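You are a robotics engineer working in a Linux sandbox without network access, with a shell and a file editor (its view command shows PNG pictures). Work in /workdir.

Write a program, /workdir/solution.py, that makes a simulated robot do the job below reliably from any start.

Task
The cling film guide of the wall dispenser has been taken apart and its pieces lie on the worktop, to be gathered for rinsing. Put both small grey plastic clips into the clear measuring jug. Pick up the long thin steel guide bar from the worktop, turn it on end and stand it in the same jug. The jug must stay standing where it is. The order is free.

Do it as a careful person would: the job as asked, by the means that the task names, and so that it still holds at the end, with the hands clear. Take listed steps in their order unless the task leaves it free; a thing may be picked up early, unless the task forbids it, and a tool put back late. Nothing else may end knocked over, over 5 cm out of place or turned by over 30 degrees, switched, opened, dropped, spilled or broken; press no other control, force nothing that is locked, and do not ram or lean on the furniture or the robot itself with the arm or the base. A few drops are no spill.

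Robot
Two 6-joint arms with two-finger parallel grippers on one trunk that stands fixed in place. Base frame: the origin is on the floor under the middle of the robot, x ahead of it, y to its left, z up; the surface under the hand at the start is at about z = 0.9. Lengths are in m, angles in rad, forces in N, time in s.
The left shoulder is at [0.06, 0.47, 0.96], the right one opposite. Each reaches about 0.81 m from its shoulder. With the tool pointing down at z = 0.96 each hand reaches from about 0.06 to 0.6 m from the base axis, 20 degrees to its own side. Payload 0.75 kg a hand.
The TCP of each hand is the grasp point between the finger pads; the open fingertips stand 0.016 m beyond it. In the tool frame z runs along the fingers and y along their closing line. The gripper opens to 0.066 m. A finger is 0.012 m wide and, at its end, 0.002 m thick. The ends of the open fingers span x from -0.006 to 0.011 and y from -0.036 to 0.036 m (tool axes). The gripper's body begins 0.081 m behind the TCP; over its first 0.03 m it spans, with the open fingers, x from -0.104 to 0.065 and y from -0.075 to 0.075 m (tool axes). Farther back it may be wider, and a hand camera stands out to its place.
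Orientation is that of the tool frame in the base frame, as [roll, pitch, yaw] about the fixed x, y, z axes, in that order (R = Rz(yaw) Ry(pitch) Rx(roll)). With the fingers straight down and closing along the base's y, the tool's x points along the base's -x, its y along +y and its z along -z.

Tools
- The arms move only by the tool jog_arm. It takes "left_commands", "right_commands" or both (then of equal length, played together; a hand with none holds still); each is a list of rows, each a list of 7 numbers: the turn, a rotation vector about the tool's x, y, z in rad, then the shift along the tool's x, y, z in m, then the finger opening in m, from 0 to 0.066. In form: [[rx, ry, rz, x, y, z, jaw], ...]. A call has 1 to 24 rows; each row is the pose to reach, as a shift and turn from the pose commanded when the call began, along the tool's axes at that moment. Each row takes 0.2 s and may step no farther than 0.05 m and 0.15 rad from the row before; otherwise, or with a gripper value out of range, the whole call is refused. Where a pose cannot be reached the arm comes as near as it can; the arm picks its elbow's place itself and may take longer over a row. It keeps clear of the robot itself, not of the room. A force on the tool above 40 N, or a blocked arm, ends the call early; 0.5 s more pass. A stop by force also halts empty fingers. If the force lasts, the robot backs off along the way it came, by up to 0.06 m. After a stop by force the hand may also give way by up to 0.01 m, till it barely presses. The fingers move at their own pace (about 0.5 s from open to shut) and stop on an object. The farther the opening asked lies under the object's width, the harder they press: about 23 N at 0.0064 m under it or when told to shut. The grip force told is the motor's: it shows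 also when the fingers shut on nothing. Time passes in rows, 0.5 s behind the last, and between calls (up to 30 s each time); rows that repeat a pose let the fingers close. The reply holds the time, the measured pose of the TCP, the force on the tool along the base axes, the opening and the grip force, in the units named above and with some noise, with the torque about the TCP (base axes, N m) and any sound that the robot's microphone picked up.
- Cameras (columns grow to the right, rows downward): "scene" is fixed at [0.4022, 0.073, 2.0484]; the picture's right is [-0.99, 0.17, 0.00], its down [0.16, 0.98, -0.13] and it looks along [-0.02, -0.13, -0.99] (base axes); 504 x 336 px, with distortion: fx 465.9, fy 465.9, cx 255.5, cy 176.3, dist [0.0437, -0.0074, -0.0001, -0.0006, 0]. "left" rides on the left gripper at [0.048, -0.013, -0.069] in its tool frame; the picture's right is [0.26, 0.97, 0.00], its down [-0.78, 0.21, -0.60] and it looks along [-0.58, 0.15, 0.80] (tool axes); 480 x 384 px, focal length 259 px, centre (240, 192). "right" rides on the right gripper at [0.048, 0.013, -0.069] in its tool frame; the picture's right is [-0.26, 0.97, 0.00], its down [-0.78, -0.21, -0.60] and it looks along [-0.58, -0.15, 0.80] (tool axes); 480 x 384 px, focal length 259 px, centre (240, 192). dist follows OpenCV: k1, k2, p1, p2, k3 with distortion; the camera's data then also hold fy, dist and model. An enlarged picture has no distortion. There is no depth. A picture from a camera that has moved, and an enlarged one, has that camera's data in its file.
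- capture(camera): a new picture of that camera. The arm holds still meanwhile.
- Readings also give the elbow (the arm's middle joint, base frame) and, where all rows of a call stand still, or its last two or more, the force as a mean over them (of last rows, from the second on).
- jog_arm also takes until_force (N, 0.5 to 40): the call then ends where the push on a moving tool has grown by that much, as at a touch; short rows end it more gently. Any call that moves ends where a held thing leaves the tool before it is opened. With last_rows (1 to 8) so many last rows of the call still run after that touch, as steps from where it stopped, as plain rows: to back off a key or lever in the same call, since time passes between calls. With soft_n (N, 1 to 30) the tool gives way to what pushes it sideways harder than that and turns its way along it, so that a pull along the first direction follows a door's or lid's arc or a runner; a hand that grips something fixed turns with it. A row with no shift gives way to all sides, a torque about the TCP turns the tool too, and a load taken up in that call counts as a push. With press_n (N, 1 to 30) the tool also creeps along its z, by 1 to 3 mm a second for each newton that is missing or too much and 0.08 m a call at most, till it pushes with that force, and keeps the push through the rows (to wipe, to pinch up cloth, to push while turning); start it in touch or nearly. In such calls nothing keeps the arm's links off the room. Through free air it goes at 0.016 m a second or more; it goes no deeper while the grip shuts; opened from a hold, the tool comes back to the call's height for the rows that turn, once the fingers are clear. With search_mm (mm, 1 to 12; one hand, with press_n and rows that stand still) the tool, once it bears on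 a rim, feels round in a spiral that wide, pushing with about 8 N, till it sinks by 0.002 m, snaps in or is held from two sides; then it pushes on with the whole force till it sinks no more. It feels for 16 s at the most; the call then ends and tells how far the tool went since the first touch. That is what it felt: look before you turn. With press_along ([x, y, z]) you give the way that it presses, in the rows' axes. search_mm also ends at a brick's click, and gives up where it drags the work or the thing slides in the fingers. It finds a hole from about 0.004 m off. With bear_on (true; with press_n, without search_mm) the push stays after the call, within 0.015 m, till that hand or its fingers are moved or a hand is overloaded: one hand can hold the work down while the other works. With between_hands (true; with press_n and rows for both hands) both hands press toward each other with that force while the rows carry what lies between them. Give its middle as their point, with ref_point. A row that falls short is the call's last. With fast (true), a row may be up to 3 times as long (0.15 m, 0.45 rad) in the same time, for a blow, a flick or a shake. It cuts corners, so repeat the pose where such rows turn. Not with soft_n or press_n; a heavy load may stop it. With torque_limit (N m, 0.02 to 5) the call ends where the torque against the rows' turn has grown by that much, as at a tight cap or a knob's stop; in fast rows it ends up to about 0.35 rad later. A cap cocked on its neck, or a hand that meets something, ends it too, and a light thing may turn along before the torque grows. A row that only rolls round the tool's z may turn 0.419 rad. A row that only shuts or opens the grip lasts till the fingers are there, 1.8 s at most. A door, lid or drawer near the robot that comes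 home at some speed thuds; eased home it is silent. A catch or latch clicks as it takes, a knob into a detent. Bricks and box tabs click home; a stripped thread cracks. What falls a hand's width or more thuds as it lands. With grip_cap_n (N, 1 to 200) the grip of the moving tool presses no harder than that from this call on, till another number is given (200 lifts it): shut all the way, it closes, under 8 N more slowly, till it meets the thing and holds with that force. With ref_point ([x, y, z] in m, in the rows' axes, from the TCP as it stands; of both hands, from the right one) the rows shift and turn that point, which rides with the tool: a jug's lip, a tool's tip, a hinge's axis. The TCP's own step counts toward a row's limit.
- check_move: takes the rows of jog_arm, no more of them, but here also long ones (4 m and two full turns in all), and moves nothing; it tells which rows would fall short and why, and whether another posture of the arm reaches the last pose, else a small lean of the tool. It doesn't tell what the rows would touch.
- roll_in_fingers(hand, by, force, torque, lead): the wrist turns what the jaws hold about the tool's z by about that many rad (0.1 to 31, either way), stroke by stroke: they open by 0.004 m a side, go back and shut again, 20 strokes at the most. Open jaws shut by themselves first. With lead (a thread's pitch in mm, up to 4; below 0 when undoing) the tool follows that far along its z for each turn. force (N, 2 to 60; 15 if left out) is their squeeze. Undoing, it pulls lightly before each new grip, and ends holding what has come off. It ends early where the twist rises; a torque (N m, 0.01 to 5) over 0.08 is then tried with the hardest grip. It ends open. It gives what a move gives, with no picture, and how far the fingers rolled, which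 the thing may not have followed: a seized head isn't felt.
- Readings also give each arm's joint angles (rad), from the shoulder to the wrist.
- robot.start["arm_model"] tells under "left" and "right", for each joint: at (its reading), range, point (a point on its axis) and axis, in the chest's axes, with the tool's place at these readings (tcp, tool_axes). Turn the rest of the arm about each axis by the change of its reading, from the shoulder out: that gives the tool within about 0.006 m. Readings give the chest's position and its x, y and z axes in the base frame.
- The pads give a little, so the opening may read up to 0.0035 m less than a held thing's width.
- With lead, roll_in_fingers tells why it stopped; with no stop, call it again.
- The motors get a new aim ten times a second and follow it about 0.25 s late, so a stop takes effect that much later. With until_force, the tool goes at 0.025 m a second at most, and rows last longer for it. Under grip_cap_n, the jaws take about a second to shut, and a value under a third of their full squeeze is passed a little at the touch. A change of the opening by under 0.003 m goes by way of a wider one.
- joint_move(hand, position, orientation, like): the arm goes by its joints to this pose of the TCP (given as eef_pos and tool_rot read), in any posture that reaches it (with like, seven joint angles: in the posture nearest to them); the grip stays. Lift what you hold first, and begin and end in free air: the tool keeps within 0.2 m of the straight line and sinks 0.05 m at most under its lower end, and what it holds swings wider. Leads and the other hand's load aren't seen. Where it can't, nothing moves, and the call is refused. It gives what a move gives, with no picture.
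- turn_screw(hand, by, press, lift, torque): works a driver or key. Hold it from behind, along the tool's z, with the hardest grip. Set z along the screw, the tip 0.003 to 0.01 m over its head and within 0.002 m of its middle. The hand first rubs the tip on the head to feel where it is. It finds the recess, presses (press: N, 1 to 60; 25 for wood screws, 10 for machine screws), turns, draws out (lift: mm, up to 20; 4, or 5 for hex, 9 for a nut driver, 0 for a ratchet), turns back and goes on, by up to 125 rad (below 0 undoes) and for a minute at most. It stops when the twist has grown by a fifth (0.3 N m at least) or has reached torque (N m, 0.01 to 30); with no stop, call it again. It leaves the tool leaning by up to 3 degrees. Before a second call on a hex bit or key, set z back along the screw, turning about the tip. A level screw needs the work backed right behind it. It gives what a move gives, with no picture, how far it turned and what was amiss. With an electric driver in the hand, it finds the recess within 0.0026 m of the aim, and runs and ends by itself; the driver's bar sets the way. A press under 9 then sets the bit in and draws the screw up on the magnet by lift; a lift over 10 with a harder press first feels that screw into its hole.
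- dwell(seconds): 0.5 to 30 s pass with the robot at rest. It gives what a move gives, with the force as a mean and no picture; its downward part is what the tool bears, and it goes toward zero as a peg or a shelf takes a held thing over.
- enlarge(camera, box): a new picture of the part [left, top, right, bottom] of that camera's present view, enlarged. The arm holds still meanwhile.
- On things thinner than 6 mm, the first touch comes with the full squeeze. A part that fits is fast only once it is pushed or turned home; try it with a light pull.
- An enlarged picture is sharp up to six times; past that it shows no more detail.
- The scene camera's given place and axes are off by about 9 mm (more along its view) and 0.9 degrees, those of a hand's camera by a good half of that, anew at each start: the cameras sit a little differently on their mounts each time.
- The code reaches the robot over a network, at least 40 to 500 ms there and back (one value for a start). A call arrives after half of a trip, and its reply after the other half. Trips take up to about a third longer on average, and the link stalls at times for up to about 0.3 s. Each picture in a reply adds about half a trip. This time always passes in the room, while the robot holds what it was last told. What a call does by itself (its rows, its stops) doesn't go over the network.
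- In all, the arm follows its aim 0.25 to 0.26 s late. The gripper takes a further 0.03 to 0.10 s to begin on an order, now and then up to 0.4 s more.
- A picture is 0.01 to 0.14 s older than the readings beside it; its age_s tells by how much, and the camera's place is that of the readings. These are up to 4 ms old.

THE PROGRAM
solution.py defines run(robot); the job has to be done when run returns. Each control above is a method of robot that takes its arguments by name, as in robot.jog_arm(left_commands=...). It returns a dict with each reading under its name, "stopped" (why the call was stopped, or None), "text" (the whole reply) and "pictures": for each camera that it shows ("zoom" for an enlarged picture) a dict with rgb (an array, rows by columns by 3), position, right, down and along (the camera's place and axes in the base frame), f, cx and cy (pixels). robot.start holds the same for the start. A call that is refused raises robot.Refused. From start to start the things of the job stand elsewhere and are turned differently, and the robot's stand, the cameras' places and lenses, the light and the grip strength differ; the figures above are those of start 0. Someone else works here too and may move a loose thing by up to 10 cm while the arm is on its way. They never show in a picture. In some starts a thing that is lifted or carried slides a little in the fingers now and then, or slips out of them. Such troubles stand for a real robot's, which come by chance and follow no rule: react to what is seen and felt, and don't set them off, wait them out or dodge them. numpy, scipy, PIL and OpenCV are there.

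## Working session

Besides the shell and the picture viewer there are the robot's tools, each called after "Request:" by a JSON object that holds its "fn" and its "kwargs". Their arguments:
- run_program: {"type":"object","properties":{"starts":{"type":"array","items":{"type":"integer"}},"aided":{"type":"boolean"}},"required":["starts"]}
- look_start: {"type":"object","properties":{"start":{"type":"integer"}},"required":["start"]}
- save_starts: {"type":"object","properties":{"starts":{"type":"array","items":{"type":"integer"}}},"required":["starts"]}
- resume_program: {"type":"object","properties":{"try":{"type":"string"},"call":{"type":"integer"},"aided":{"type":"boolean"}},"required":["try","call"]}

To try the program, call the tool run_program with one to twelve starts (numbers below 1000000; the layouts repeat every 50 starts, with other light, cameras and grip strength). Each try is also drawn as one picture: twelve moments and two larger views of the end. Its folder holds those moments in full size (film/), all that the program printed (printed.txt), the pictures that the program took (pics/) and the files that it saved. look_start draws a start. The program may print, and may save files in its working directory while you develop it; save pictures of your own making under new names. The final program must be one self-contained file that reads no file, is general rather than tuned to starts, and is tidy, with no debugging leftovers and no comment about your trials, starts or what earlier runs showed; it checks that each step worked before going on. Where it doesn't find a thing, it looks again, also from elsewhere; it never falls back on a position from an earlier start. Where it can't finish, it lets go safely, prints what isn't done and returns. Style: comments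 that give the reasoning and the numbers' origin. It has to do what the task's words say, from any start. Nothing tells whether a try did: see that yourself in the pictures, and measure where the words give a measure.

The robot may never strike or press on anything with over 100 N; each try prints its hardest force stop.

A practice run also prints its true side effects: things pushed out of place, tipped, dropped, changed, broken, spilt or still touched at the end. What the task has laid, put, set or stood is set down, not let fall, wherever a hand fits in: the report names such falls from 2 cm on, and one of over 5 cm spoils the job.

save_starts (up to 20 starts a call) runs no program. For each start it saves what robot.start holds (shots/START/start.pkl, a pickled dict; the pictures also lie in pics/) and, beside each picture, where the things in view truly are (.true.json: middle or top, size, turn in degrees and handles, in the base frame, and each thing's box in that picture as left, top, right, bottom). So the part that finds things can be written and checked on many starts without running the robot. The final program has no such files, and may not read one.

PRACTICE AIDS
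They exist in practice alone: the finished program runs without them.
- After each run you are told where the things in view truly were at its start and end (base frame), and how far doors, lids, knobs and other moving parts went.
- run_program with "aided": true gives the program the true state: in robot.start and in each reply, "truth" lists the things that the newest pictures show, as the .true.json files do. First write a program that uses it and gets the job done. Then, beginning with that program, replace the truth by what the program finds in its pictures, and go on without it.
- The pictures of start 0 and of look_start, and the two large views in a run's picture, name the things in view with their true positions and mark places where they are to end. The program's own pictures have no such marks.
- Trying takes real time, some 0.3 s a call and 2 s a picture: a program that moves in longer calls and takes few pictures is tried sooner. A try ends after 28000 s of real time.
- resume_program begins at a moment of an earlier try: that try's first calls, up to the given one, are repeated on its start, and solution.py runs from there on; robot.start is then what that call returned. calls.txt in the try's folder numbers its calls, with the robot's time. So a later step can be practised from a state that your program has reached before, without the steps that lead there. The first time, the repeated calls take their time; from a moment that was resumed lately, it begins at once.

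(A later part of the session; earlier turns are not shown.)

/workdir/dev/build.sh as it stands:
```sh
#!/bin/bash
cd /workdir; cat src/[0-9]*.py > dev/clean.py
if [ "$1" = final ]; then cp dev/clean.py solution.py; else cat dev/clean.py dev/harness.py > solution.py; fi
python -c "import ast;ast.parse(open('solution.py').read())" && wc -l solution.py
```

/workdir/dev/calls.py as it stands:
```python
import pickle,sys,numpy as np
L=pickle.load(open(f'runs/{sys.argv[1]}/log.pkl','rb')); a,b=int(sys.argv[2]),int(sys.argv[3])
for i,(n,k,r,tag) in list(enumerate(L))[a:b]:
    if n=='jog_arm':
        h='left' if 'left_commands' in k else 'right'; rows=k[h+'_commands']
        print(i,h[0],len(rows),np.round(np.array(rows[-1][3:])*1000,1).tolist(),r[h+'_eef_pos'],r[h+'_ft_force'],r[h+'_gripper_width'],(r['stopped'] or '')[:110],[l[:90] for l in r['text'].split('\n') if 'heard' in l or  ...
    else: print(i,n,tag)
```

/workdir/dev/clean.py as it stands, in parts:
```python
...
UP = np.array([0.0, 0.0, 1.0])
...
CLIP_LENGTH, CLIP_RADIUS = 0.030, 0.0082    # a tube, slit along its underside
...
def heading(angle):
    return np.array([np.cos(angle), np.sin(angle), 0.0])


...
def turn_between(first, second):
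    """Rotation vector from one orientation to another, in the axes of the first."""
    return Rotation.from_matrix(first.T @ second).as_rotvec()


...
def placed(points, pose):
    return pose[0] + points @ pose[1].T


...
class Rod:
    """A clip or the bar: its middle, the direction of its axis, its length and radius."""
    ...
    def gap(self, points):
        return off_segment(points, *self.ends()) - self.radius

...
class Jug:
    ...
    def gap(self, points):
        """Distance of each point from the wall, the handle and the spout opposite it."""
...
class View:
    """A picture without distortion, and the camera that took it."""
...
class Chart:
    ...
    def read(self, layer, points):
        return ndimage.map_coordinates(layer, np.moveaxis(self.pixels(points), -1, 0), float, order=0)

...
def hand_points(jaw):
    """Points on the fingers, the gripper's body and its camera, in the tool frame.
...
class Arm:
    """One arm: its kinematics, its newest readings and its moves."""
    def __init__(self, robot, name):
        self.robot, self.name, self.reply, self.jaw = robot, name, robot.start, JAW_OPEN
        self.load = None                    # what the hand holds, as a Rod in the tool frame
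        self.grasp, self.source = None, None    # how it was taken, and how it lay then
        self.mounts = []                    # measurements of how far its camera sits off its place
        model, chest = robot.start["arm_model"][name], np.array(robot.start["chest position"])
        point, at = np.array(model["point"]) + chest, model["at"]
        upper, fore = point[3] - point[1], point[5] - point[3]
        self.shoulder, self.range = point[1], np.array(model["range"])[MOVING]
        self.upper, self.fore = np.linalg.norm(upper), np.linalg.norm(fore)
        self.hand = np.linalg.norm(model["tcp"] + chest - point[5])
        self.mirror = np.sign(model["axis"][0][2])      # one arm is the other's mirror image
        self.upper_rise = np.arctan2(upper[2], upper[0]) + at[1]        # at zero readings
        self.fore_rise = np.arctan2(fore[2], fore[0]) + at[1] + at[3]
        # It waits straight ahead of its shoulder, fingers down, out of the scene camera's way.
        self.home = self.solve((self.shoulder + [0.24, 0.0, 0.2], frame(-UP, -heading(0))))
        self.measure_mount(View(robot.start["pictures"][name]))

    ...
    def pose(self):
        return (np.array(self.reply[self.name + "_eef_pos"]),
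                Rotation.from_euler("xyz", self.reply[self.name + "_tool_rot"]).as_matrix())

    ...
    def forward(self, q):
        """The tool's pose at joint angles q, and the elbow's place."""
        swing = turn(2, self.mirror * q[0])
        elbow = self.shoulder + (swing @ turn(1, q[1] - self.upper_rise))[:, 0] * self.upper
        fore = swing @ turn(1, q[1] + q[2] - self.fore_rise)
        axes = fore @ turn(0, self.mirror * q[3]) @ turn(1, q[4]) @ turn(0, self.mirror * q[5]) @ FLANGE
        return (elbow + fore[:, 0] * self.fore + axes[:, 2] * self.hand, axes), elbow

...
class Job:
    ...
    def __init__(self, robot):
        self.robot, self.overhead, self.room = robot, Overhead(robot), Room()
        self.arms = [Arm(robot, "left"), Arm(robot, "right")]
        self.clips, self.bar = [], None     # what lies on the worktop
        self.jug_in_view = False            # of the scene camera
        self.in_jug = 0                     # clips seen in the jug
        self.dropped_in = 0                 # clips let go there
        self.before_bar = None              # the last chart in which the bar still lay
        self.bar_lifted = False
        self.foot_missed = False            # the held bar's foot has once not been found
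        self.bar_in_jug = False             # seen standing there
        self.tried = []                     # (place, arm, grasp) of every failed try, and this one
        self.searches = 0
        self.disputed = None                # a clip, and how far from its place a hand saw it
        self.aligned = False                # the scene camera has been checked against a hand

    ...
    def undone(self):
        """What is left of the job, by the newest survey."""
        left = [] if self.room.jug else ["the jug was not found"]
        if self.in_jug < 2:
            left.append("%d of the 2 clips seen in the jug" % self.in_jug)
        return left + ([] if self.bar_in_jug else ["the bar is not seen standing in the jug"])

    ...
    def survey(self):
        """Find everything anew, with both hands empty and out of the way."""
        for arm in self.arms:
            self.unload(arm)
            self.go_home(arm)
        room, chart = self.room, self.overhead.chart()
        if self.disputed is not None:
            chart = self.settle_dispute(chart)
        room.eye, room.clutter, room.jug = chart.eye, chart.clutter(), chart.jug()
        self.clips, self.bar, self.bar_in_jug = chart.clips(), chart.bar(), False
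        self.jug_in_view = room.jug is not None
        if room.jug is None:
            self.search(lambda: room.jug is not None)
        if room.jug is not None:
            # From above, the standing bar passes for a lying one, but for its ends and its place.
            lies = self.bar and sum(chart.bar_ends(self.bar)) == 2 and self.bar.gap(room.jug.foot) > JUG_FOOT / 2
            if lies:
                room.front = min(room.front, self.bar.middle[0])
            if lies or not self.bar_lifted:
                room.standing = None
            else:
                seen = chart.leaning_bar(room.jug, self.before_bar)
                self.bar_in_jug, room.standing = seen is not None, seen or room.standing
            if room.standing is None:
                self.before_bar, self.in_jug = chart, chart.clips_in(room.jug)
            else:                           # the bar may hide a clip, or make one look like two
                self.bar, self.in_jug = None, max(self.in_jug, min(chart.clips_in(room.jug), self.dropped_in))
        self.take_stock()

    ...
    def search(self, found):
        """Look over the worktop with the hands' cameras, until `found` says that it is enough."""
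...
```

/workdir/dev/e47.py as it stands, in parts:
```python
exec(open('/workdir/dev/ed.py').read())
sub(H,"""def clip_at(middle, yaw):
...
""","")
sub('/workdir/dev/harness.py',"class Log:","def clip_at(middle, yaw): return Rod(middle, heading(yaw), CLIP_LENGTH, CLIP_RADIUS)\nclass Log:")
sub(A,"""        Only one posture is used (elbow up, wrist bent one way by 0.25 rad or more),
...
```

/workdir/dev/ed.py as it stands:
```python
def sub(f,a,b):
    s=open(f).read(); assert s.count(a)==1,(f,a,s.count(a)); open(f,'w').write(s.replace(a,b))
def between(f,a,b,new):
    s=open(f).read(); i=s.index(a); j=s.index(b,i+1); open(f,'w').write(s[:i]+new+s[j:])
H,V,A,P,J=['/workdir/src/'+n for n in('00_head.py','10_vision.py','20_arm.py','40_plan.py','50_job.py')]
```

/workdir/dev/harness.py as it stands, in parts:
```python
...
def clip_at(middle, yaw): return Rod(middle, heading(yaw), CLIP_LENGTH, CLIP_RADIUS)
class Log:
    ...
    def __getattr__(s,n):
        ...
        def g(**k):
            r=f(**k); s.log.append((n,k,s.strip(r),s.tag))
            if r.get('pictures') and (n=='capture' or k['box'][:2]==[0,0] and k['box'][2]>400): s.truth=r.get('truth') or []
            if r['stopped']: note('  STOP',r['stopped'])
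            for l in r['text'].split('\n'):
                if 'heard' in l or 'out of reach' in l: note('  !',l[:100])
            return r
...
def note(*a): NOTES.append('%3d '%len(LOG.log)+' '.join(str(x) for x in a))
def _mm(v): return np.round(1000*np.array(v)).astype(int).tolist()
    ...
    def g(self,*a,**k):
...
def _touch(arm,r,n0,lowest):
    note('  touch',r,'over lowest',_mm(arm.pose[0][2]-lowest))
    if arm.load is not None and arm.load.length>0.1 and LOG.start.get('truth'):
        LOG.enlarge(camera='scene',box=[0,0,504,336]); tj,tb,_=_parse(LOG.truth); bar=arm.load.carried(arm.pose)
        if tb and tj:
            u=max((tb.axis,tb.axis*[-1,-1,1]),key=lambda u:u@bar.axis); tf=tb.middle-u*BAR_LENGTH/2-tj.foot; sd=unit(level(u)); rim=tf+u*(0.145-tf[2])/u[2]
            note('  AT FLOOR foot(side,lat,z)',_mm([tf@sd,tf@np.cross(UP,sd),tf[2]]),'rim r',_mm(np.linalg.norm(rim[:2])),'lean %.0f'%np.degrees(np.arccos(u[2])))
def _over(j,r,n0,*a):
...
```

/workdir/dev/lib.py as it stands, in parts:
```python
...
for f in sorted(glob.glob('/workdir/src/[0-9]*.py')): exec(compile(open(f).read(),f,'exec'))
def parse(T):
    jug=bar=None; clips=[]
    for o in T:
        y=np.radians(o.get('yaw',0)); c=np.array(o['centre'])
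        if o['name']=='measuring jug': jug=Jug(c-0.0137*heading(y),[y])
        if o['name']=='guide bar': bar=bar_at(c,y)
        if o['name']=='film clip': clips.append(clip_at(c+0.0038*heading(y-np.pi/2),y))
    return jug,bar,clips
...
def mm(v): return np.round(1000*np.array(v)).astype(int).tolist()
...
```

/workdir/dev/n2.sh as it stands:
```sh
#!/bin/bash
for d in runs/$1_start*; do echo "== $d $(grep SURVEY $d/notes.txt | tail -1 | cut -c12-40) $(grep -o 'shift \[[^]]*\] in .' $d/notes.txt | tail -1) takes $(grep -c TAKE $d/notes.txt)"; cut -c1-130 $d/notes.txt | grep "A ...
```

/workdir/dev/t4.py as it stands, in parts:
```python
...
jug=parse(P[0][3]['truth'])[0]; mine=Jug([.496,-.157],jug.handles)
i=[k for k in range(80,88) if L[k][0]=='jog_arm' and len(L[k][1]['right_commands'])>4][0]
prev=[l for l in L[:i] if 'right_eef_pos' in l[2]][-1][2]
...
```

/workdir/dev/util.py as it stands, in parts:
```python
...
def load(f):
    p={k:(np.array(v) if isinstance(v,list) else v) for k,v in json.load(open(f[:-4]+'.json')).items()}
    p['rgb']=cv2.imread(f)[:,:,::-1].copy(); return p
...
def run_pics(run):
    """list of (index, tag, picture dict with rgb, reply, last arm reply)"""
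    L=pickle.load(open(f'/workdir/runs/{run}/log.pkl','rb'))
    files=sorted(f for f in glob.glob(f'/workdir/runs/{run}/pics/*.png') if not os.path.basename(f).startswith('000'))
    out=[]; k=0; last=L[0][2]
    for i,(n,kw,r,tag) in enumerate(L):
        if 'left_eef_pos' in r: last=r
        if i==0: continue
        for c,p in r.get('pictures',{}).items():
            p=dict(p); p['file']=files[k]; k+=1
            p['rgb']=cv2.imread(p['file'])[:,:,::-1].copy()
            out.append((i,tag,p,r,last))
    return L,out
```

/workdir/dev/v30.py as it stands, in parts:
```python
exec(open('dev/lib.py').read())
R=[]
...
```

Request:
{"fn": "run_program", "kwargs": {"starts": [46], "aided": true}}

```text
start 46: the program ran to its end; ended at 252 s after 191 calls; force stops 0; side effects: jug was pushed out of place; picture: runs/025_start46/film.png
truly, at the start (base frame, m): film clip middle [0.287, -0.04, 0.907], turned -43.0 degrees; measuring jug middle [0.609, -0.201, 0.972], turned -143.0 degrees; film clip middle [0.289, -0.246, 0.907], turned -93.0 degrees; guide bar middle [0.453, -0.114, 0.907], turned 85.0 degrees; film clip's sprung half middle [0.279, -0.246, 0.908], turned to -6.0 degrees (shut -6.0, open 28.0); lid middle [0.64, 0.4, 0.959], turned -84.0 degrees; film clip's sprung half middle [0.28, -0.047, 0.908], turned to -6.0 degrees (shut -6.0, open 28.0); food box middle [0.64, 0.4, 0.93], turned -84.0 degrees
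truly, at the end (base frame, m): film clip middle [0.694, -0.164, 0.912], turned -8.0 degrees; measuring jug middle [0.672, -0.2, 0.972], turned -143.0 degrees; film clip middle [0.663, -0.216, 0.91], turned -78.0 degrees; guide bar middle [0.627, -0.187, 1.058], turned -3.0 degrees; lid middle [0.64, 0.4, 0.959], turned -84.0 degrees; food box middle [0.64, 0.4, 0.93], turned -84.0 degrees; cherry tomato middle [0.644, -0.391, 0.922], turned -10.0 degrees; cereal bowl middle [0.66, -0.4, 0.934], turned -90.0 degrees; cherry tomato middle [0.66, -0.419, 0.922], turned -90.0 degrees
truly, parts that move: film clip's sprung half turns from -6 (shut) to 28 (open) degrees: -6 at the start, -6 to -6 on the way, -6 at the end; film clip's sprung half turns from -6 (shut) to 28 (open) degrees: -6 at the start, -6 to -6 on the way, -6 at the end; film clip's sprung half turns from -6 (shut) to 28 (open) degrees: -6 at the start, -6.1 to -6 on the way, -6 at the end; top right kitchen unit drawer slides from 0 (shut) to 575 (open) mm: 0 at the start, 0 to 0 on the way, 0 at the end; second right kitchen unit drawer slides from 0 (shut) to 575 (open) mm: 0 at the start, 0 to 0 on the way, 0 at the end; film clip's sprung half turns from -6 (shut) to 28 (open) degrees: -6.1 at the start, -6.1 to -6.1 on the way, -6.1 at the end; film clip's sprung half turns from -6 (shut) to 28 (open) degrees: -6.1 at the start, -6.1 to -6.1 on the way, -6.1 at the end; film clip's sprung half turns from -6 (shut) to 28 (open) degrees: -6.1 at the start, -6.1 to -6.1 on the way, -6.1 at the end
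setback: the hand and the scene camera disagree about a clip's place
setback: the thing under the right hand has been turned
done: both clips and the bar are in the jug
```

```bash
cd /workdir && cut -c1-220 runs/025_start46/notes.txt | head -40; n=$(grep -m1 PUT_IN runs/025_start46/notes.txt | awk '{print $1}'); python dev/calls.py 025_start46 $((n-3)) $((n+14))
```

```text
  9 SURVEY jug [615, -209] [-5, -16] bar [446, -130] [-7, -16] clips [[270, -59], [270, -268]] true [[284, -43, 907], [285, -246, 907]] shift [0, 0] in 0 standing False
  9 TAKE clip right [270, -268] [180.   0.   0.] 0.0 0.038 cost 0.1
 11   sight shift [17, 30] off(tool) [-37, -32] h 80 ang 4
 15   sight shift [-3, -2] off(tool) [2, 4] h 29 ang 0
 15 take SETBACK the hand and the scene camera disagree about a clip's place
 15 RECOVER
 32 SURVEY jug [625, -188] [5, 5] bar [456, -110] [4, 4] clips [[281, -246], [280, -39]] true [[284, -43, 907], [285, -246, 907]] shift [10, 21] in 0 standing False
 32 TAKE clip right [281, -246] [180.   0.   0.] 0.0 0.038 cost 0.1
 34   sight shift [5, 8] off(tool) [-12, -21] h 82 ang 4
 39   sight shift [-2, -1] off(tool) [0, 1] h 27 ang 1
 44   touch True over lowest 17
 45   sight shift [-1, -1] off(tool) [2, 4] h 2 ang 1
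 49   width 0.0153
 49 PUT_IN_JUG
 60   JUG MOVED [693, -182, 900]
 73   ! heard: thud
 85 SURVEY jug [693, -182] [8, 9] bar [458, -104] [6, 10] clips [[282, -34]] true [[284, -43, 907], [667, -206, 910]] shift [13, 26] in 1 standing False
 85 TAKE clip right [282, -34] [180.   0.   0.] 0.0 0.038 cost 0.1
 87 sight SETBACK the thing under the right hand has been turned
 87 take SETBACK the thing under the right hand has been turned
 87 RECOVER
 96 SURVEY jug [693, -182] [8, 9] bar [458, -104] [6, 10] clips [[302, -119]] true [[304, -127, 907], [667, -206, 910]] shift [13, 26] in 1 standing False
 96 TAKE clip right [302, -119] [180.   0.   0.] 0.0 0.038 cost 0.1
 98   sight shift [3, -2] off(tool) [-23, 2] h 72 ang 5
101   sight shift [-1, -1] off(tool) [2, -2] h 29 ang 0
105   touch True over lowest 17
106   sight shift [0, -1] off(tool) [1, -3] h 2 ang 0
110   width 0.0154
110 PUT_IN_JUG
138 SURVEY jug [693, -182] [8, 9] bar [458, -104] [6, 10] clips [] true [[696, -180, 910], [662, -217, 910]] shift [13, 26] in 2 standing False
138 TAKE bar right [458, -104] [180.  25.   0.] -0.03 0.038 cost 0.1
140   sight shift [2, 0] off(tool) [-37, -21] h 53 ang 6
142   sight shift [-2, 0] off(tool) [0, -1] h 30 ang 1
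146   touch True over lowest 21
147   sight shift [0, 0] off(tool) [3, 5] h 6 ang 2
154   width 0.0127
154 STAND_IN_JUG
163   foot seen off [7, -5] true off [4, 0, 5]
178   touch True over lowest 16
179   AT FLOOR foot(side,lat,z) [-26, -3, 4] rim r 18 lean 17
46 r 3 [0.0, 0.0, 0.0, 0.0] [0.2869, -0.2381, 0.9165] [-0.2, -1.5, 3.4] 0.0153  
47 r 8 [1.1, 2.4, -98.5, 0.0] [0.2839, -0.2407, 1.0022] [2.2, -1.1, -9.8] 0.0153  
48 r 1 [-0.8, 0.8, -10.3, 0.0] [0.2828, -0.2393, 1.0135] [0.2, 0.7, -8.8] 0.0153  
49 enlarge jug_moved
50 enlarge jug_moved
51 enlarge jug_moved
52 r 14 [-60.6, -326.4, -24.2, 0.0] [0.606, -0.193, 1.0702] [-18.0, -5.7, 7.0] 0.0154  
53 r 1 [-26.7, -1.5, -6.5, 0.0] [0.6258, -0.1901, 1.0699] [-22.2, -10.8, -8.9] 0.0153  
54 r 1 [-9.6, 4.3, -14.8, 0.0] [0.6267, -0.1886, 1.0796] [-15.0, -8.7, -8.1] 0.0153  
55 r 1 [-4.0, 3.6, -9.3, 0.0] [0.6251, -0.1848, 1.0776] [25.2, 12.8, 9.8] 0.0153  
56 r 1 [-4.8, 0.3, -10.7, 0.0] [0.6236, -0.185, 1.0828] [15.9, 8.2, 1.4] 0.0153  
57 enlarge jug_moved
58 enlarge jug_moved
59 enlarge jug_moved
60 r 2 [-0.3, -28.4, 57.6, 0.0] [0.6633, -0.1921, 1.0686] [-0.6, -0.5, 4.1] 0.0153  
61 r 1 [-24.3, -3.4, -6.9, 0.0] [0.6756, -0.1906, 1.0857] [-25.6, -10.8, -9.6] 0.0153  
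62 r 1 [-3.2, 0.3, -2.7, 0.0] [0.6771, -0.1899, 1.0896] [2.8, 2.3, 5.2] 0.0153  
```

```bash
cd /workdir && cat > dev/s3.py <<'E'
exec(open('dev/lib.py').read().replace("def parse(T)","def clip_at(m,y): return Rod(m,heading(y),CLIP_LENGTH,CLIP_RADIUS)\ndef parse(T)"))
run='025_start46'; L=pickle.load(open(f'runs/{run}/log.pkl','rb'))
class R: pass
def pose(r,h='right'): return np.array(r[h+'_eef_pos']),Rotation.from_euler('xyz',r[h+'_tool_rot']).as_matrix()
jug=parse(L[49][2]['truth'])[0]; print('true jug',mm(jug.foot),np.degrees(jug.handles))
p0=pose(L[51][2]); hp=hand_points(0.02)
for i,row in enumerate(L[52][1]['right_commands']):
    P=(p0[0]+p0[1]@row[3:6],p0[1]@Rotation.from_rotvec(row[:3]).as_matrix())
    pts=placed(hp,P); g=jug.gap(pts); k=g.argmin()
    print(i+1,mm(P[0]),'lean %.0f'%np.degrees(np.arccos(-P[1][2,2])),'gap',mm(g[k]),'tool pt',mm(hp[k]),'at',mm(pts[k]),' sag15:',mm(jug.gap(pts-0.015*UP).min()))
for c in range(52,57):
    P=pose(L[c][2]); pts=placed(hp,P); g=jug.gap(pts); k=g.argmin()
    print('after',c,mm(P[0]),'lean %.0f'%np.degrees(np.arccos(-P[1][2,2])),'gap',mm(g[k]),mm(hp[k]),mm(pts[k]),np.round(P[1][:,0],2))
print(L[52][2]['text'][-400:])
E
python dev/s3.py
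```

```text
true jug [620, -193, 900] [-143.]Traceback (most recent call last):
  File "/workdir/dev/s3.py", line 6, in <module>
    p0=pose(L[51][2]); hp=hand_points(0.02)
  File "/workdir/dev/s3.py", line 4, in pose
    def pose(r,h='right'): return np.array(r[h+'_eef_pos']),Rotation.from_euler('xyz',r[h+'_tool_rot']).as_matrix()
                                           ~^^^^^^^^^^^^^^
KeyError: 'right_eef_pos'
```

```bash
cd /workdir && sed -i 's/p0=pose(L\[51\]\[2\])/p0=pose(L[48][2])/' dev/s3.py && python dev/s3.py
```

```text
true jug [620, -193, 900] [-143.]
1 [292, -235, 1018] lean 1 gap 185 tool pt [0, -75, -81] at [366, -242, 1100]  sag15: 180
2 [316, -224, 1030] lean 5 gap 175 tool pt [0, -75, -81] at [385, -242, 1114]  sag15: 168
3 [339, -216, 1043] lean 9 gap 168 tool pt [0, -75, -81] at [402, -242, 1129]  sag15: 159
4 [363, -208, 1056] lean 13 gap 161 tool pt [-15, -24, -10] at [388, -204, 1071]  sag15: 154
5 [387, -202, 1070] lean 17 gap 145 tool pt [-10, -18, 3] at [407, -200, 1073]  sag15: 141
6 [410, -198, 1085] lean 21 gap 129 tool pt [8, -12, 16] at [422, -207, 1070]  sag15: 125
7 [433, -195, 1101] lean 25 gap 116 tool pt [8, -12, 16] at [445, -204, 1085]  sag15: 110
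8 [461, -190, 1098] lean 27 gap 91 tool pt [-6, -12, 16] at [480, -189, 1088]  sag15: 85
9 [490, -187, 1089] lean 28 gap 61 tool pt [-6, -12, 16] at [509, -187, 1079]  sag15: 55
10 [519, -186, 1078] lean 30 gap 33 tool pt [-6, -12, 16] at [538, -187, 1069]  sag15: 24
11 [548, -187, 1067] lean 31 gap 6 tool pt [8, -12, 16] at [557, -197, 1050]  sag15: 1
12 [575, -189, 1054] lean 32 gap 3 tool pt [12, 18, 3] at [558, -179, 1043]  sag15: 2
13 [602, -194, 1040] lean 34 gap 1 tool pt [21, 30, -23] at [561, -181, 1046]  sag15: 2
14 [612, -196, 1034] lean 35 gap 3 tool pt [25, 37, -36] at [559, -182, 1048]  sag15: 1
after 52 [606, -193, 1070] lean 38 gap 28 [17, 24, -10] [578, -180, 1068] [-0.7  -0.37 -0.61]
after 53 [626, -190, 1070] lean 38 gap 36 [63, 0, -57] [550, -227, 1076] [-0.71 -0.35 -0.61]
after 54 [627, -189, 1080] lean 39 gap 43 [-6, 12, 16] [635, -171, 1071] [-0.7  -0.35 -0.62]
after 55 [625, -185, 1078] lean 39 gap 40 [-6, 12, 16] [633, -167, 1069] [-0.7  -0.35 -0.62]
after 56 [624, -185, 1083] lean 39 gap 44 [-6, 12, 16] [631, -168, 1074] [-0.69 -0.35 -0.63]
force: [-18.0, -5.7, 7.0]
right_torque: [-0.32, 0.42, -0.03]
right_gripper_width: 0.0154
right_grip_force: 32.7
right_joint angles: [0.473, 0.478, 0.0, 0.995, -0.014, 1.009, -0.007]
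right_elbow: [0.2296, -0.3813, 1.1975]
right joints allow a turn about the tool's z of: [2.967, -2.967]
chest position: [-0.0004, 0.0, 0.96]
chest axes: [[1.0, 0.0, 0.0004], [0.0, 1.0, -0.0001], [-0.0004, 0.0001, 1.0]]
```

```bash
cd /workdir && cat >> dev/s3.py <<'E'
print('-----')
r=R(); r.start=dict(L[0][2]); Arm.measure_mount=lambda s,v:None; View.__init__=lambda s,p:None
arm=Arm(r,'right')
for c in (33,36,38,44,46,47,48,52,53,56):
    if 'right_eef_pos' not in L[c][2]: continue
    arm.reply=L[c][2]; F=arm.forward(arm.joints)[0]; P=arm.pose
    print(c,'q',np.round(arm.joints,2),'fk-read',mm(F[0]-P[0]),np.round(np.degrees(turn_between(P[1],F[1])),1),'z axis',np.round(P[1][:,2],3),'y',np.round(P[1][:,1],3))
for c in range(33,57):
    if L[c][0]=='jog_arm': rows=L[c][1]['right_commands']; print(c,len(rows),np.round(np.degrees(rows[-1][:3]),1),mm(rows[-1][3:6]),L[c][2]['right_eef_pos'],np.round(pose(L[c][2])[1][:,2],3))
E
python dev/s3.py | sed -n '/-----/,$p'
```

```text
-----
36 q [ 0.8  -0.03  2.01  0.    1.16 -0.72] fk-read [17, 17, 31] [ 3.9 -4.4  0. ] z axis [-0.002 -0.002 -1.   ] y [-0.999  0.05   0.002]
46 q [ 0.8  -0.    2.07 -0.01  1.06 -0.72] fk-read [19, 19, 30] [ 3.9 -4.5  0. ] z axis [ 0.013  0.002 -1.   ] y [-0.999  0.049 -0.013]
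47 q [ 0.8  -0.09  1.86 -0.    1.4  -0.72] fk-read [12, 13, 32] [ 3.9 -4.4  0. ] z axis [-0.022 -0.027 -0.999] y [-0.998  0.051  0.021]
48 q [ 0.8  -0.11  1.85  0.    1.41 -0.72] fk-read [12, 12, 32] [ 3.9 -4.3 -0.2] z axis [-0.012 -0.003 -1.   ] y [-0.998  0.054  0.012]
52 q [ 0.47  0.48  1.   -0.01  1.01 -0.01] fk-read [4, 2, 49] [ 0.2 -5.9  0.1] z axis [ 0.551  0.27  -0.79 ] y [-0.461  0.887 -0.018]
53 q [ 0.46  0.57  0.84 -0.01  1.07  0.  ] fk-read [3, 2, 49] [-0.  -5.9 -0. ] z axis [ 0.554  0.267 -0.789] y [-0.441  0.898 -0.005]
56 q [ 0.47  0.56  0.82  0.    1.07 -0.  ] fk-read [2, 1, 48] [-0.  -5.9 -0.1] z axis [ 0.563  0.286 -0.775] y [-0.453  0.892  0.   ]
34 2 [ 4.1 -0.4 -0.4] [-13, -25, 50] [0.2853, -0.2357, 0.9463] [-0.006 -0.003 -1.   ]
35 1 [ 0.3 -0.1  0.1] [2, -1, 1] [0.2855, -0.2362, 0.9418] [-0.002 -0.002 -1.   ]
36 1 [ 0.1 -0.1  0.1] [1, -1, -3] [0.2862, -0.2373, 0.942] [-0.002 -0.002 -1.   ]
37 1 [ 0.1 -0.1  0.1] [0, 0, -2] [0.2857, -0.2386, 0.9419] [-0.004 -0.01  -1.   ]
39 8 [0. 0. 0.] [0, 0, 0] [0.2865, -0.2379, 0.9382] [ 0.006 -0.    -1.   ]
40 8 [0. 0. 0.] [0, 0, 0] [0.2864, -0.238, 0.9304] [ 0.009  0.003 -1.   ]
41 8 [0. 0. 0.] [0, 0, 0] [0.2868, -0.2379, 0.9223] [ 0.011  0.002 -1.   ]
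42 8 [0. 0. 0.] [0, 0, 0] [0.2869, -0.2379, 0.9165] [ 0.013  0.004 -1.   ]
43 8 [0. 0. 0.] [0, 0, 0] [0.2868, -0.2379, 0.9165] [ 0.013  0.004 -1.   ]
45 1 [0. 0. 0.] [0, 0, -1] [0.2868, -0.2379, 0.9165] [ 0.013  0.004 -1.   ]
46 3 [0. 0. 0.] [0, 0, 0] [0.2869, -0.2381, 0.9165] [ 0.013  0.002 -1.   ]
47 8 [-0.7  0.2  0.2] [1, 2, -99] [0.2839, -0.2407, 1.0022] [-0.022 -0.027 -0.999]
48 1 [ 0.9 -1.3  0.1] [-1, 1, -10] [0.2828, -0.2393, 1.0135] [-0.012 -0.003 -1.   ]
52 14 [ 20.1 -30.8  57.6] [-61, -326, -24] [0.606, -0.193, 1.0702] [ 0.551  0.27  -0.79 ]
53 1 [-0.4 -2.2  1.1] [-27, -1, -7] [0.6258, -0.1901, 1.0699] [ 0.554  0.267 -0.789]
54 1 [-0.5 -1.7 -0.3] [-10, 4, -15] [0.6267, -0.1886, 1.0796] [ 0.559  0.277 -0.781]
55 1 [-0.2 -1.1 -0.4] [-4, 4, -9] [0.6251, -0.1848, 1.0776] [ 0.558  0.281 -0.781]
56 1 [-0.1 -1.1 -0.2] [-5, 0, -11] [0.6236, -0.185, 1.0828] [ 0.563  0.286 -0.775]
```

```bash
cd /workdir && cat > dev/s4.py <<'E'
exec(open('dev/lib.py').read().replace("def parse(T)","def clip_at(m,y): return Rod(m,heading(y),CLIP_LENGTH,CLIP_RADIUS)\ndef parse(T)"))
class R: pass
L=pickle.load(open('runs/025_start46/log.pkl','rb')); S=L[0][2]
for h in ('left','right'):
    m=S['arm_model'][h]; print(h,S[h+'_eef_pos'],S[h+'_tool_rot'],S[h+'_joint angles'])
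    for k,v in m.items(): print('  ',k,np.round(v,4).tolist())
print(S['chest position'],S['chest axes'])
Arm.measure_mount=lambda s,v:None; View.__init__=lambda s,p:None
seen=set()
for f in sorted(glob.glob('runs/0[12]*/log.pkl')):
    L=pickle.load(open(f,'rb')); r=R(); r.start=L[0][2]; out=[]
    for h in ('left','right'):
        arm=Arm(r,h); e=[]
        for c in L:
            if h+'_eef_pos' in c[2]:
                arm.reply=c[2]; F=arm.forward(arm.joints)[0]; P=arm.pose; e.append((np.linalg.norm(F[0]-P[0])*1000,np.degrees(np.linalg.norm(turn_between(P[1],F[1])))))
        e=np.max(e,axis=0); at=r.start['arm_model'][h]['at']
        if e[0]>6 or e[1]>0.8 or abs(at[0])>0.02: print(f,h,np.round(e,1),np.round(at,2))
    seen.add(f)
print(len(seen))
for f in sorted(glob.glob('shots/*/start.pkl')):
    S=pickle.load(open(f,'rb'))
    for h in ('left','right'):
        at=np.array(S['arm_model'][h]['at'])
        if np.abs(at[[0,2,4,6]]).max()>0.02: print(f,h,np.round(at,2))
print(len(glob.glob('shots/*/start.pkl')))
E
python dev/s4.py
```

```text
left [0.3002, 0.4701, 1.1583] [-3.141, -0.005, -3.141] [-0.002, -0.337, 0.0, 1.585, 0.0, 1.901, -0.002]
   at [-0.0014, -0.3377, 0.0, 1.5849, 0.0009, 1.8998, -0.0021]
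   range [[-3.0543, 3.0543], [-1.8151, 1.2217], [0.0, 0.0], [0.0349, 3.1067], [-3.0543, 3.0543], [-1.8326, 2.1991], [-3.0543, 3.0543]]
   point [[0.06, 0.47, -0.0481], [0.06, 0.47, 0.0], [0.06, 0.47, 0.0], [0.0168, 0.4699, 0.3028], [0.2064, 0.4702, 0.3664], [0.3012, 0.4703, 0.3982], [0.3006, 0.4703, 0.2934]]
   axis [[0.0, 0.0, -1.0], [-0.0014, 1.0, 0.0], [0.0, 0.0, 0.0], [-0.0014, 1.0, 0.0], [-0.9481, -0.0014, -0.3179], [-0.0012, 1.0, -0.0008], [0.0055, 0.0008, 1.0]]Traceback (most recent call last):
  File "/workdir/dev/s4.py", line 6, in <module>
    for k,v in m.items(): print('  ',k,np.round(v,4).tolist())
                                       ~~~~~~~~^^^^^
    return _wrapfunc(a, 'round', decimals=decimals, out=out)
    return _wrapit(obj, method, *args, **kwds)
    result = getattr(arr, method)(*args, **kwds)
numpy._core._exceptions._UFuncOutputCastingError: Cannot cast ufunc 'multiply' output from dtype('float64') to dtype('bool') with casting rule 'same_kind'
```

```bash
cd /workdir && sed -i "s/print('  ',k,np.round(v,4).tolist())/print('  ',k,v)/" dev/s4.py && python dev/s4.py 2>&1 | cut -c1-330
```

```text
left [0.3002, 0.4701, 1.1583] [-3.141, -0.005, -3.141] [-0.002, -0.337, 0.0, 1.585, 0.0, 1.901, -0.002]
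   at [-0.0014, -0.33772, 0.0, 1.58493, 0.00087, 1.89979, -0.00209]
   range [[-3.05433, 3.05433], [-1.81514, 1.22173], [0.0, 0.0], [0.03491, 3.10669], [-3.05433, 3.05433], [-1.8326, 2.19911], [-3.05433, 3.05433]]
   point [[0.06, 0.47, -0.0481], [0.06, 0.47, 0.0], [0.06, 0.47, 0.0], [0.0168, 0.4699, 0.3028], [0.2064, 0.4702, 0.3664], [0.3012, 0.4703, 0.3982], [0.3006, 0.4703, 0.2934]]
   axis [[0.0, 0.0, -1.0], [-0.0014, 1.0, 0.0], [0.0, 0.0, 0.0], [-0.0014, 1.0, 0.0], [-0.9481, -0.0014, -0.3179], [-0.0012, 1.0, -0.0008], [0.0055, 0.0008, 1.0]]
   slides [False, False, False, False, False, False, False]
   tcp [0.3002, 0.4702, 0.1984]
   tool_axes [[-1.0, 0.0001, 0.0047], [0.0001, 1.0, -0.0008], [-0.0047, -0.0008, -1.0]]
right [0.2891, -0.3031, 1.2334] [-3.136, -0.005, -3.142] [0.63, -0.073, 0.0, 1.042, 0.0, 2.18, 0.63]
   at [0.63024, -0.07278, 0.0, 1.04283, -0.00035, 2.17922, 0.62919]
   range [[-3.05433, 3.05433], [-1.81514, 1.22173], [0.0, 0.0], [0.03491, 3.10669], [-3.05433, 3.05433], [-1.8326, 2.19911], [-3.05433, 3.05433]]
   point [[0.06, -0.47, -0.048], [0.06, -0.47, 0.0], [0.06, -0.47, 0.0], [0.0904, -0.4478, 0.3035], [0.2236, -0.3506, 0.4166], [0.2903, -0.302, 0.4731], [0.2897, -0.3025, 0.3684]]
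   axis [[0.0, 0.0, 1.0], [-0.5894, 0.8078, 0.0], [0.0, 0.0, 0.0], [-0.5894, 0.8078, 0.0], [0.6664, 0.4862, 0.5653], [-0.5892, 0.808, -0.0003], [-0.006, -0.0047, -1.0]]
   slides [False, False, False, False, False, False, False]
   tcp [0.2892, -0.3029, 0.2734]
   tool_axes [[-1.0, 0.0, 0.0052], [-0.0001, 1.0, -0.0047], [-0.0052, -0.0047, -1.0]]
[-0.0001, -0.0001, 0.96] [[1.0, -0.0002, 0.0], [0.0002, 1.0, 0.0], [0.0, 0.0, 1.0]]
runs/013_start5/log.pkl right [36.8  4.6] [ 0.55  0.    0.    0.96 -0.    2.19  0.55]
runs/013_start8/log.pkl right [55.5  6.3] [ 0.64  0.02  0.    0.94 -0.    2.16  0.64]
runs/015_start17/log.pkl left [50.5  6.1] [ 0.63 -0.05  0.    1.02  0.    2.18  0.63]
runs/021_start58/log.pkl right [54.8  6.3] [ 0.64  0.01  0.    0.95 -0.    2.16  0.64]
runs/025_start46/log.pkl right [52.8  6. ] [ 0.63 -0.07  0.    1.04 -0.    2.18  0.63]
91
shots/17/start.pkl left [ 0.63 -0.05  0.    1.02  0.    2.18  0.63]
shots/5/start.pkl right [ 0.55  0.    0.    0.96 -0.    2.19  0.55]
shots/8/start.pkl right [ 0.64  0.02  0.    0.94 -0.    2.16  0.64]
40
```

```bash
cd /workdir && cat > dev/e48.py <<'E'
exec(open('/workdir/dev/ed.py').read())
sub(A,"""        self.upper_rise = np.arctan2(upper[2], upper[0]) + at[1]        # at zero readings
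        self.fore_rise = np.arctan2(fore[2], fore[0]) + at[1] + at[3]
""","""        # The links' slopes at zero readings, taken in the arm's own plane, which may be swung aside.
        outward = np.cross(model["axis"][1], UP)
        self.upper_rise = np.arctan2(upper[2], upper @ outward) + at[1]
        self.fore_rise = np.arctan2(fore[2], fore @ outward) + at[1] + at[3]
""")
sub(J,"""        self.jug_in_view = False            # of the scene camera
""","""        self.jug_in_view = False            # of the scene camera
        self.jug_places = []                # where that camera saw it, survey by survey
""")
sub(J,"""        if room.jug is None:
            self.search(lambda: room.jug is not None)
""","""        if self.jug_in_view:
            self.jug_places.append(room.jug.foot - self.overhead.shift)
        else:
            self.search(lambda: room.jug is not None)
""")
sub(J,"""        if self.in_jug < 2:
            left.append("%d of""","""        if self.jug_places and np.linalg.norm(self.jug_places[-1] - self.jug_places[0]) > 0.05:
            left.append("the jug is no longer where it stood")      # 0.05 m is the task's limit
        if self.in_jug < 2:
            left.append("%d of""")
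sub('/workdir/dev/harness.py',"""            if r['stopped']: note(""","""            for arm in getattr(globals().get('JOB'),'arms',[]):
                if n=='jog_arm' and arm.name+'_commands' in k:
                    old=arm.reply; arm.reply=r; e=np.linalg.norm(arm.forward(arm.joints)[0][0]-arm.pose[0]); arm.reply=old
                    if e>0.008: note('  MODEL off',_mm(e))
            if r['stopped']: note(""")
E
python dev/e48.py && sed -i 's/AT FLOOR\\|/AT FLOOR\\|MODEL\\|/' dev/n2.sh && dev/build.sh && python dev/s4.py 2>&1 | tail -10 | cut -c1-200
cat > dev/s5.py <<'E'
import glob,pickle,numpy as np
rows=[]
for f in sorted(glob.glob('shots/*/start.pkl'))+sorted(glob.glob('runs/0[12]*/log.pkl')):
    S=pickle.load(open(f,'rb')); S=S if isinstance(S,dict) else S[0][2]
    rows.append([*S['chest position'],np.abs(np.array(S['chest axes'])-np.eye(3)).max(),S['left_gripper_width'],S['right_gripper_width'],*S['left_eef_pos'],*S['right_eef_pos']])
rows=np.array(rows); print(rows.min(0).round(3)); print(rows.max(0).round(3))
E
python dev/s5.py
```

```text
1663 solution.py
runs/013_start5/log.pkl right [1.2 0.2] [ 0.55  0.    0.    0.96 -0.    2.19  0.55]
runs/013_start8/log.pkl right [1.1 0.3] [ 0.64  0.02  0.    0.94 -0.    2.16  0.64]
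runs/015_start17/log.pkl left [1.  0.3] [ 0.63 -0.05  0.    1.02  0.    2.18  0.63]
runs/021_start58/log.pkl right [1.1 0.2] [ 0.64  0.01  0.    0.95 -0.    2.16  0.64]
runs/025_start46/log.pkl right [1.3 0.2] [ 0.63 -0.07  0.    1.04 -0.    2.18  0.63]
91
shots/17/start.pkl left [ 0.63 -0.05  0.    1.02  0.    2.18  0.63]
shots/5/start.pkl right [ 0.55  0.    0.    0.96 -0.    2.19  0.55]
shots/8/start.pkl right [ 0.64  0.02  0.    0.94 -0.    2.16  0.64]
40
[-0.    -0.     0.96   0.     0.066  0.066  0.294  0.298  1.157  0.289
 -0.471  1.158]
[ 0.     0.     0.96   0.     0.066  0.066  0.301  0.471  1.233  0.319
 -0.282  1.233]
```

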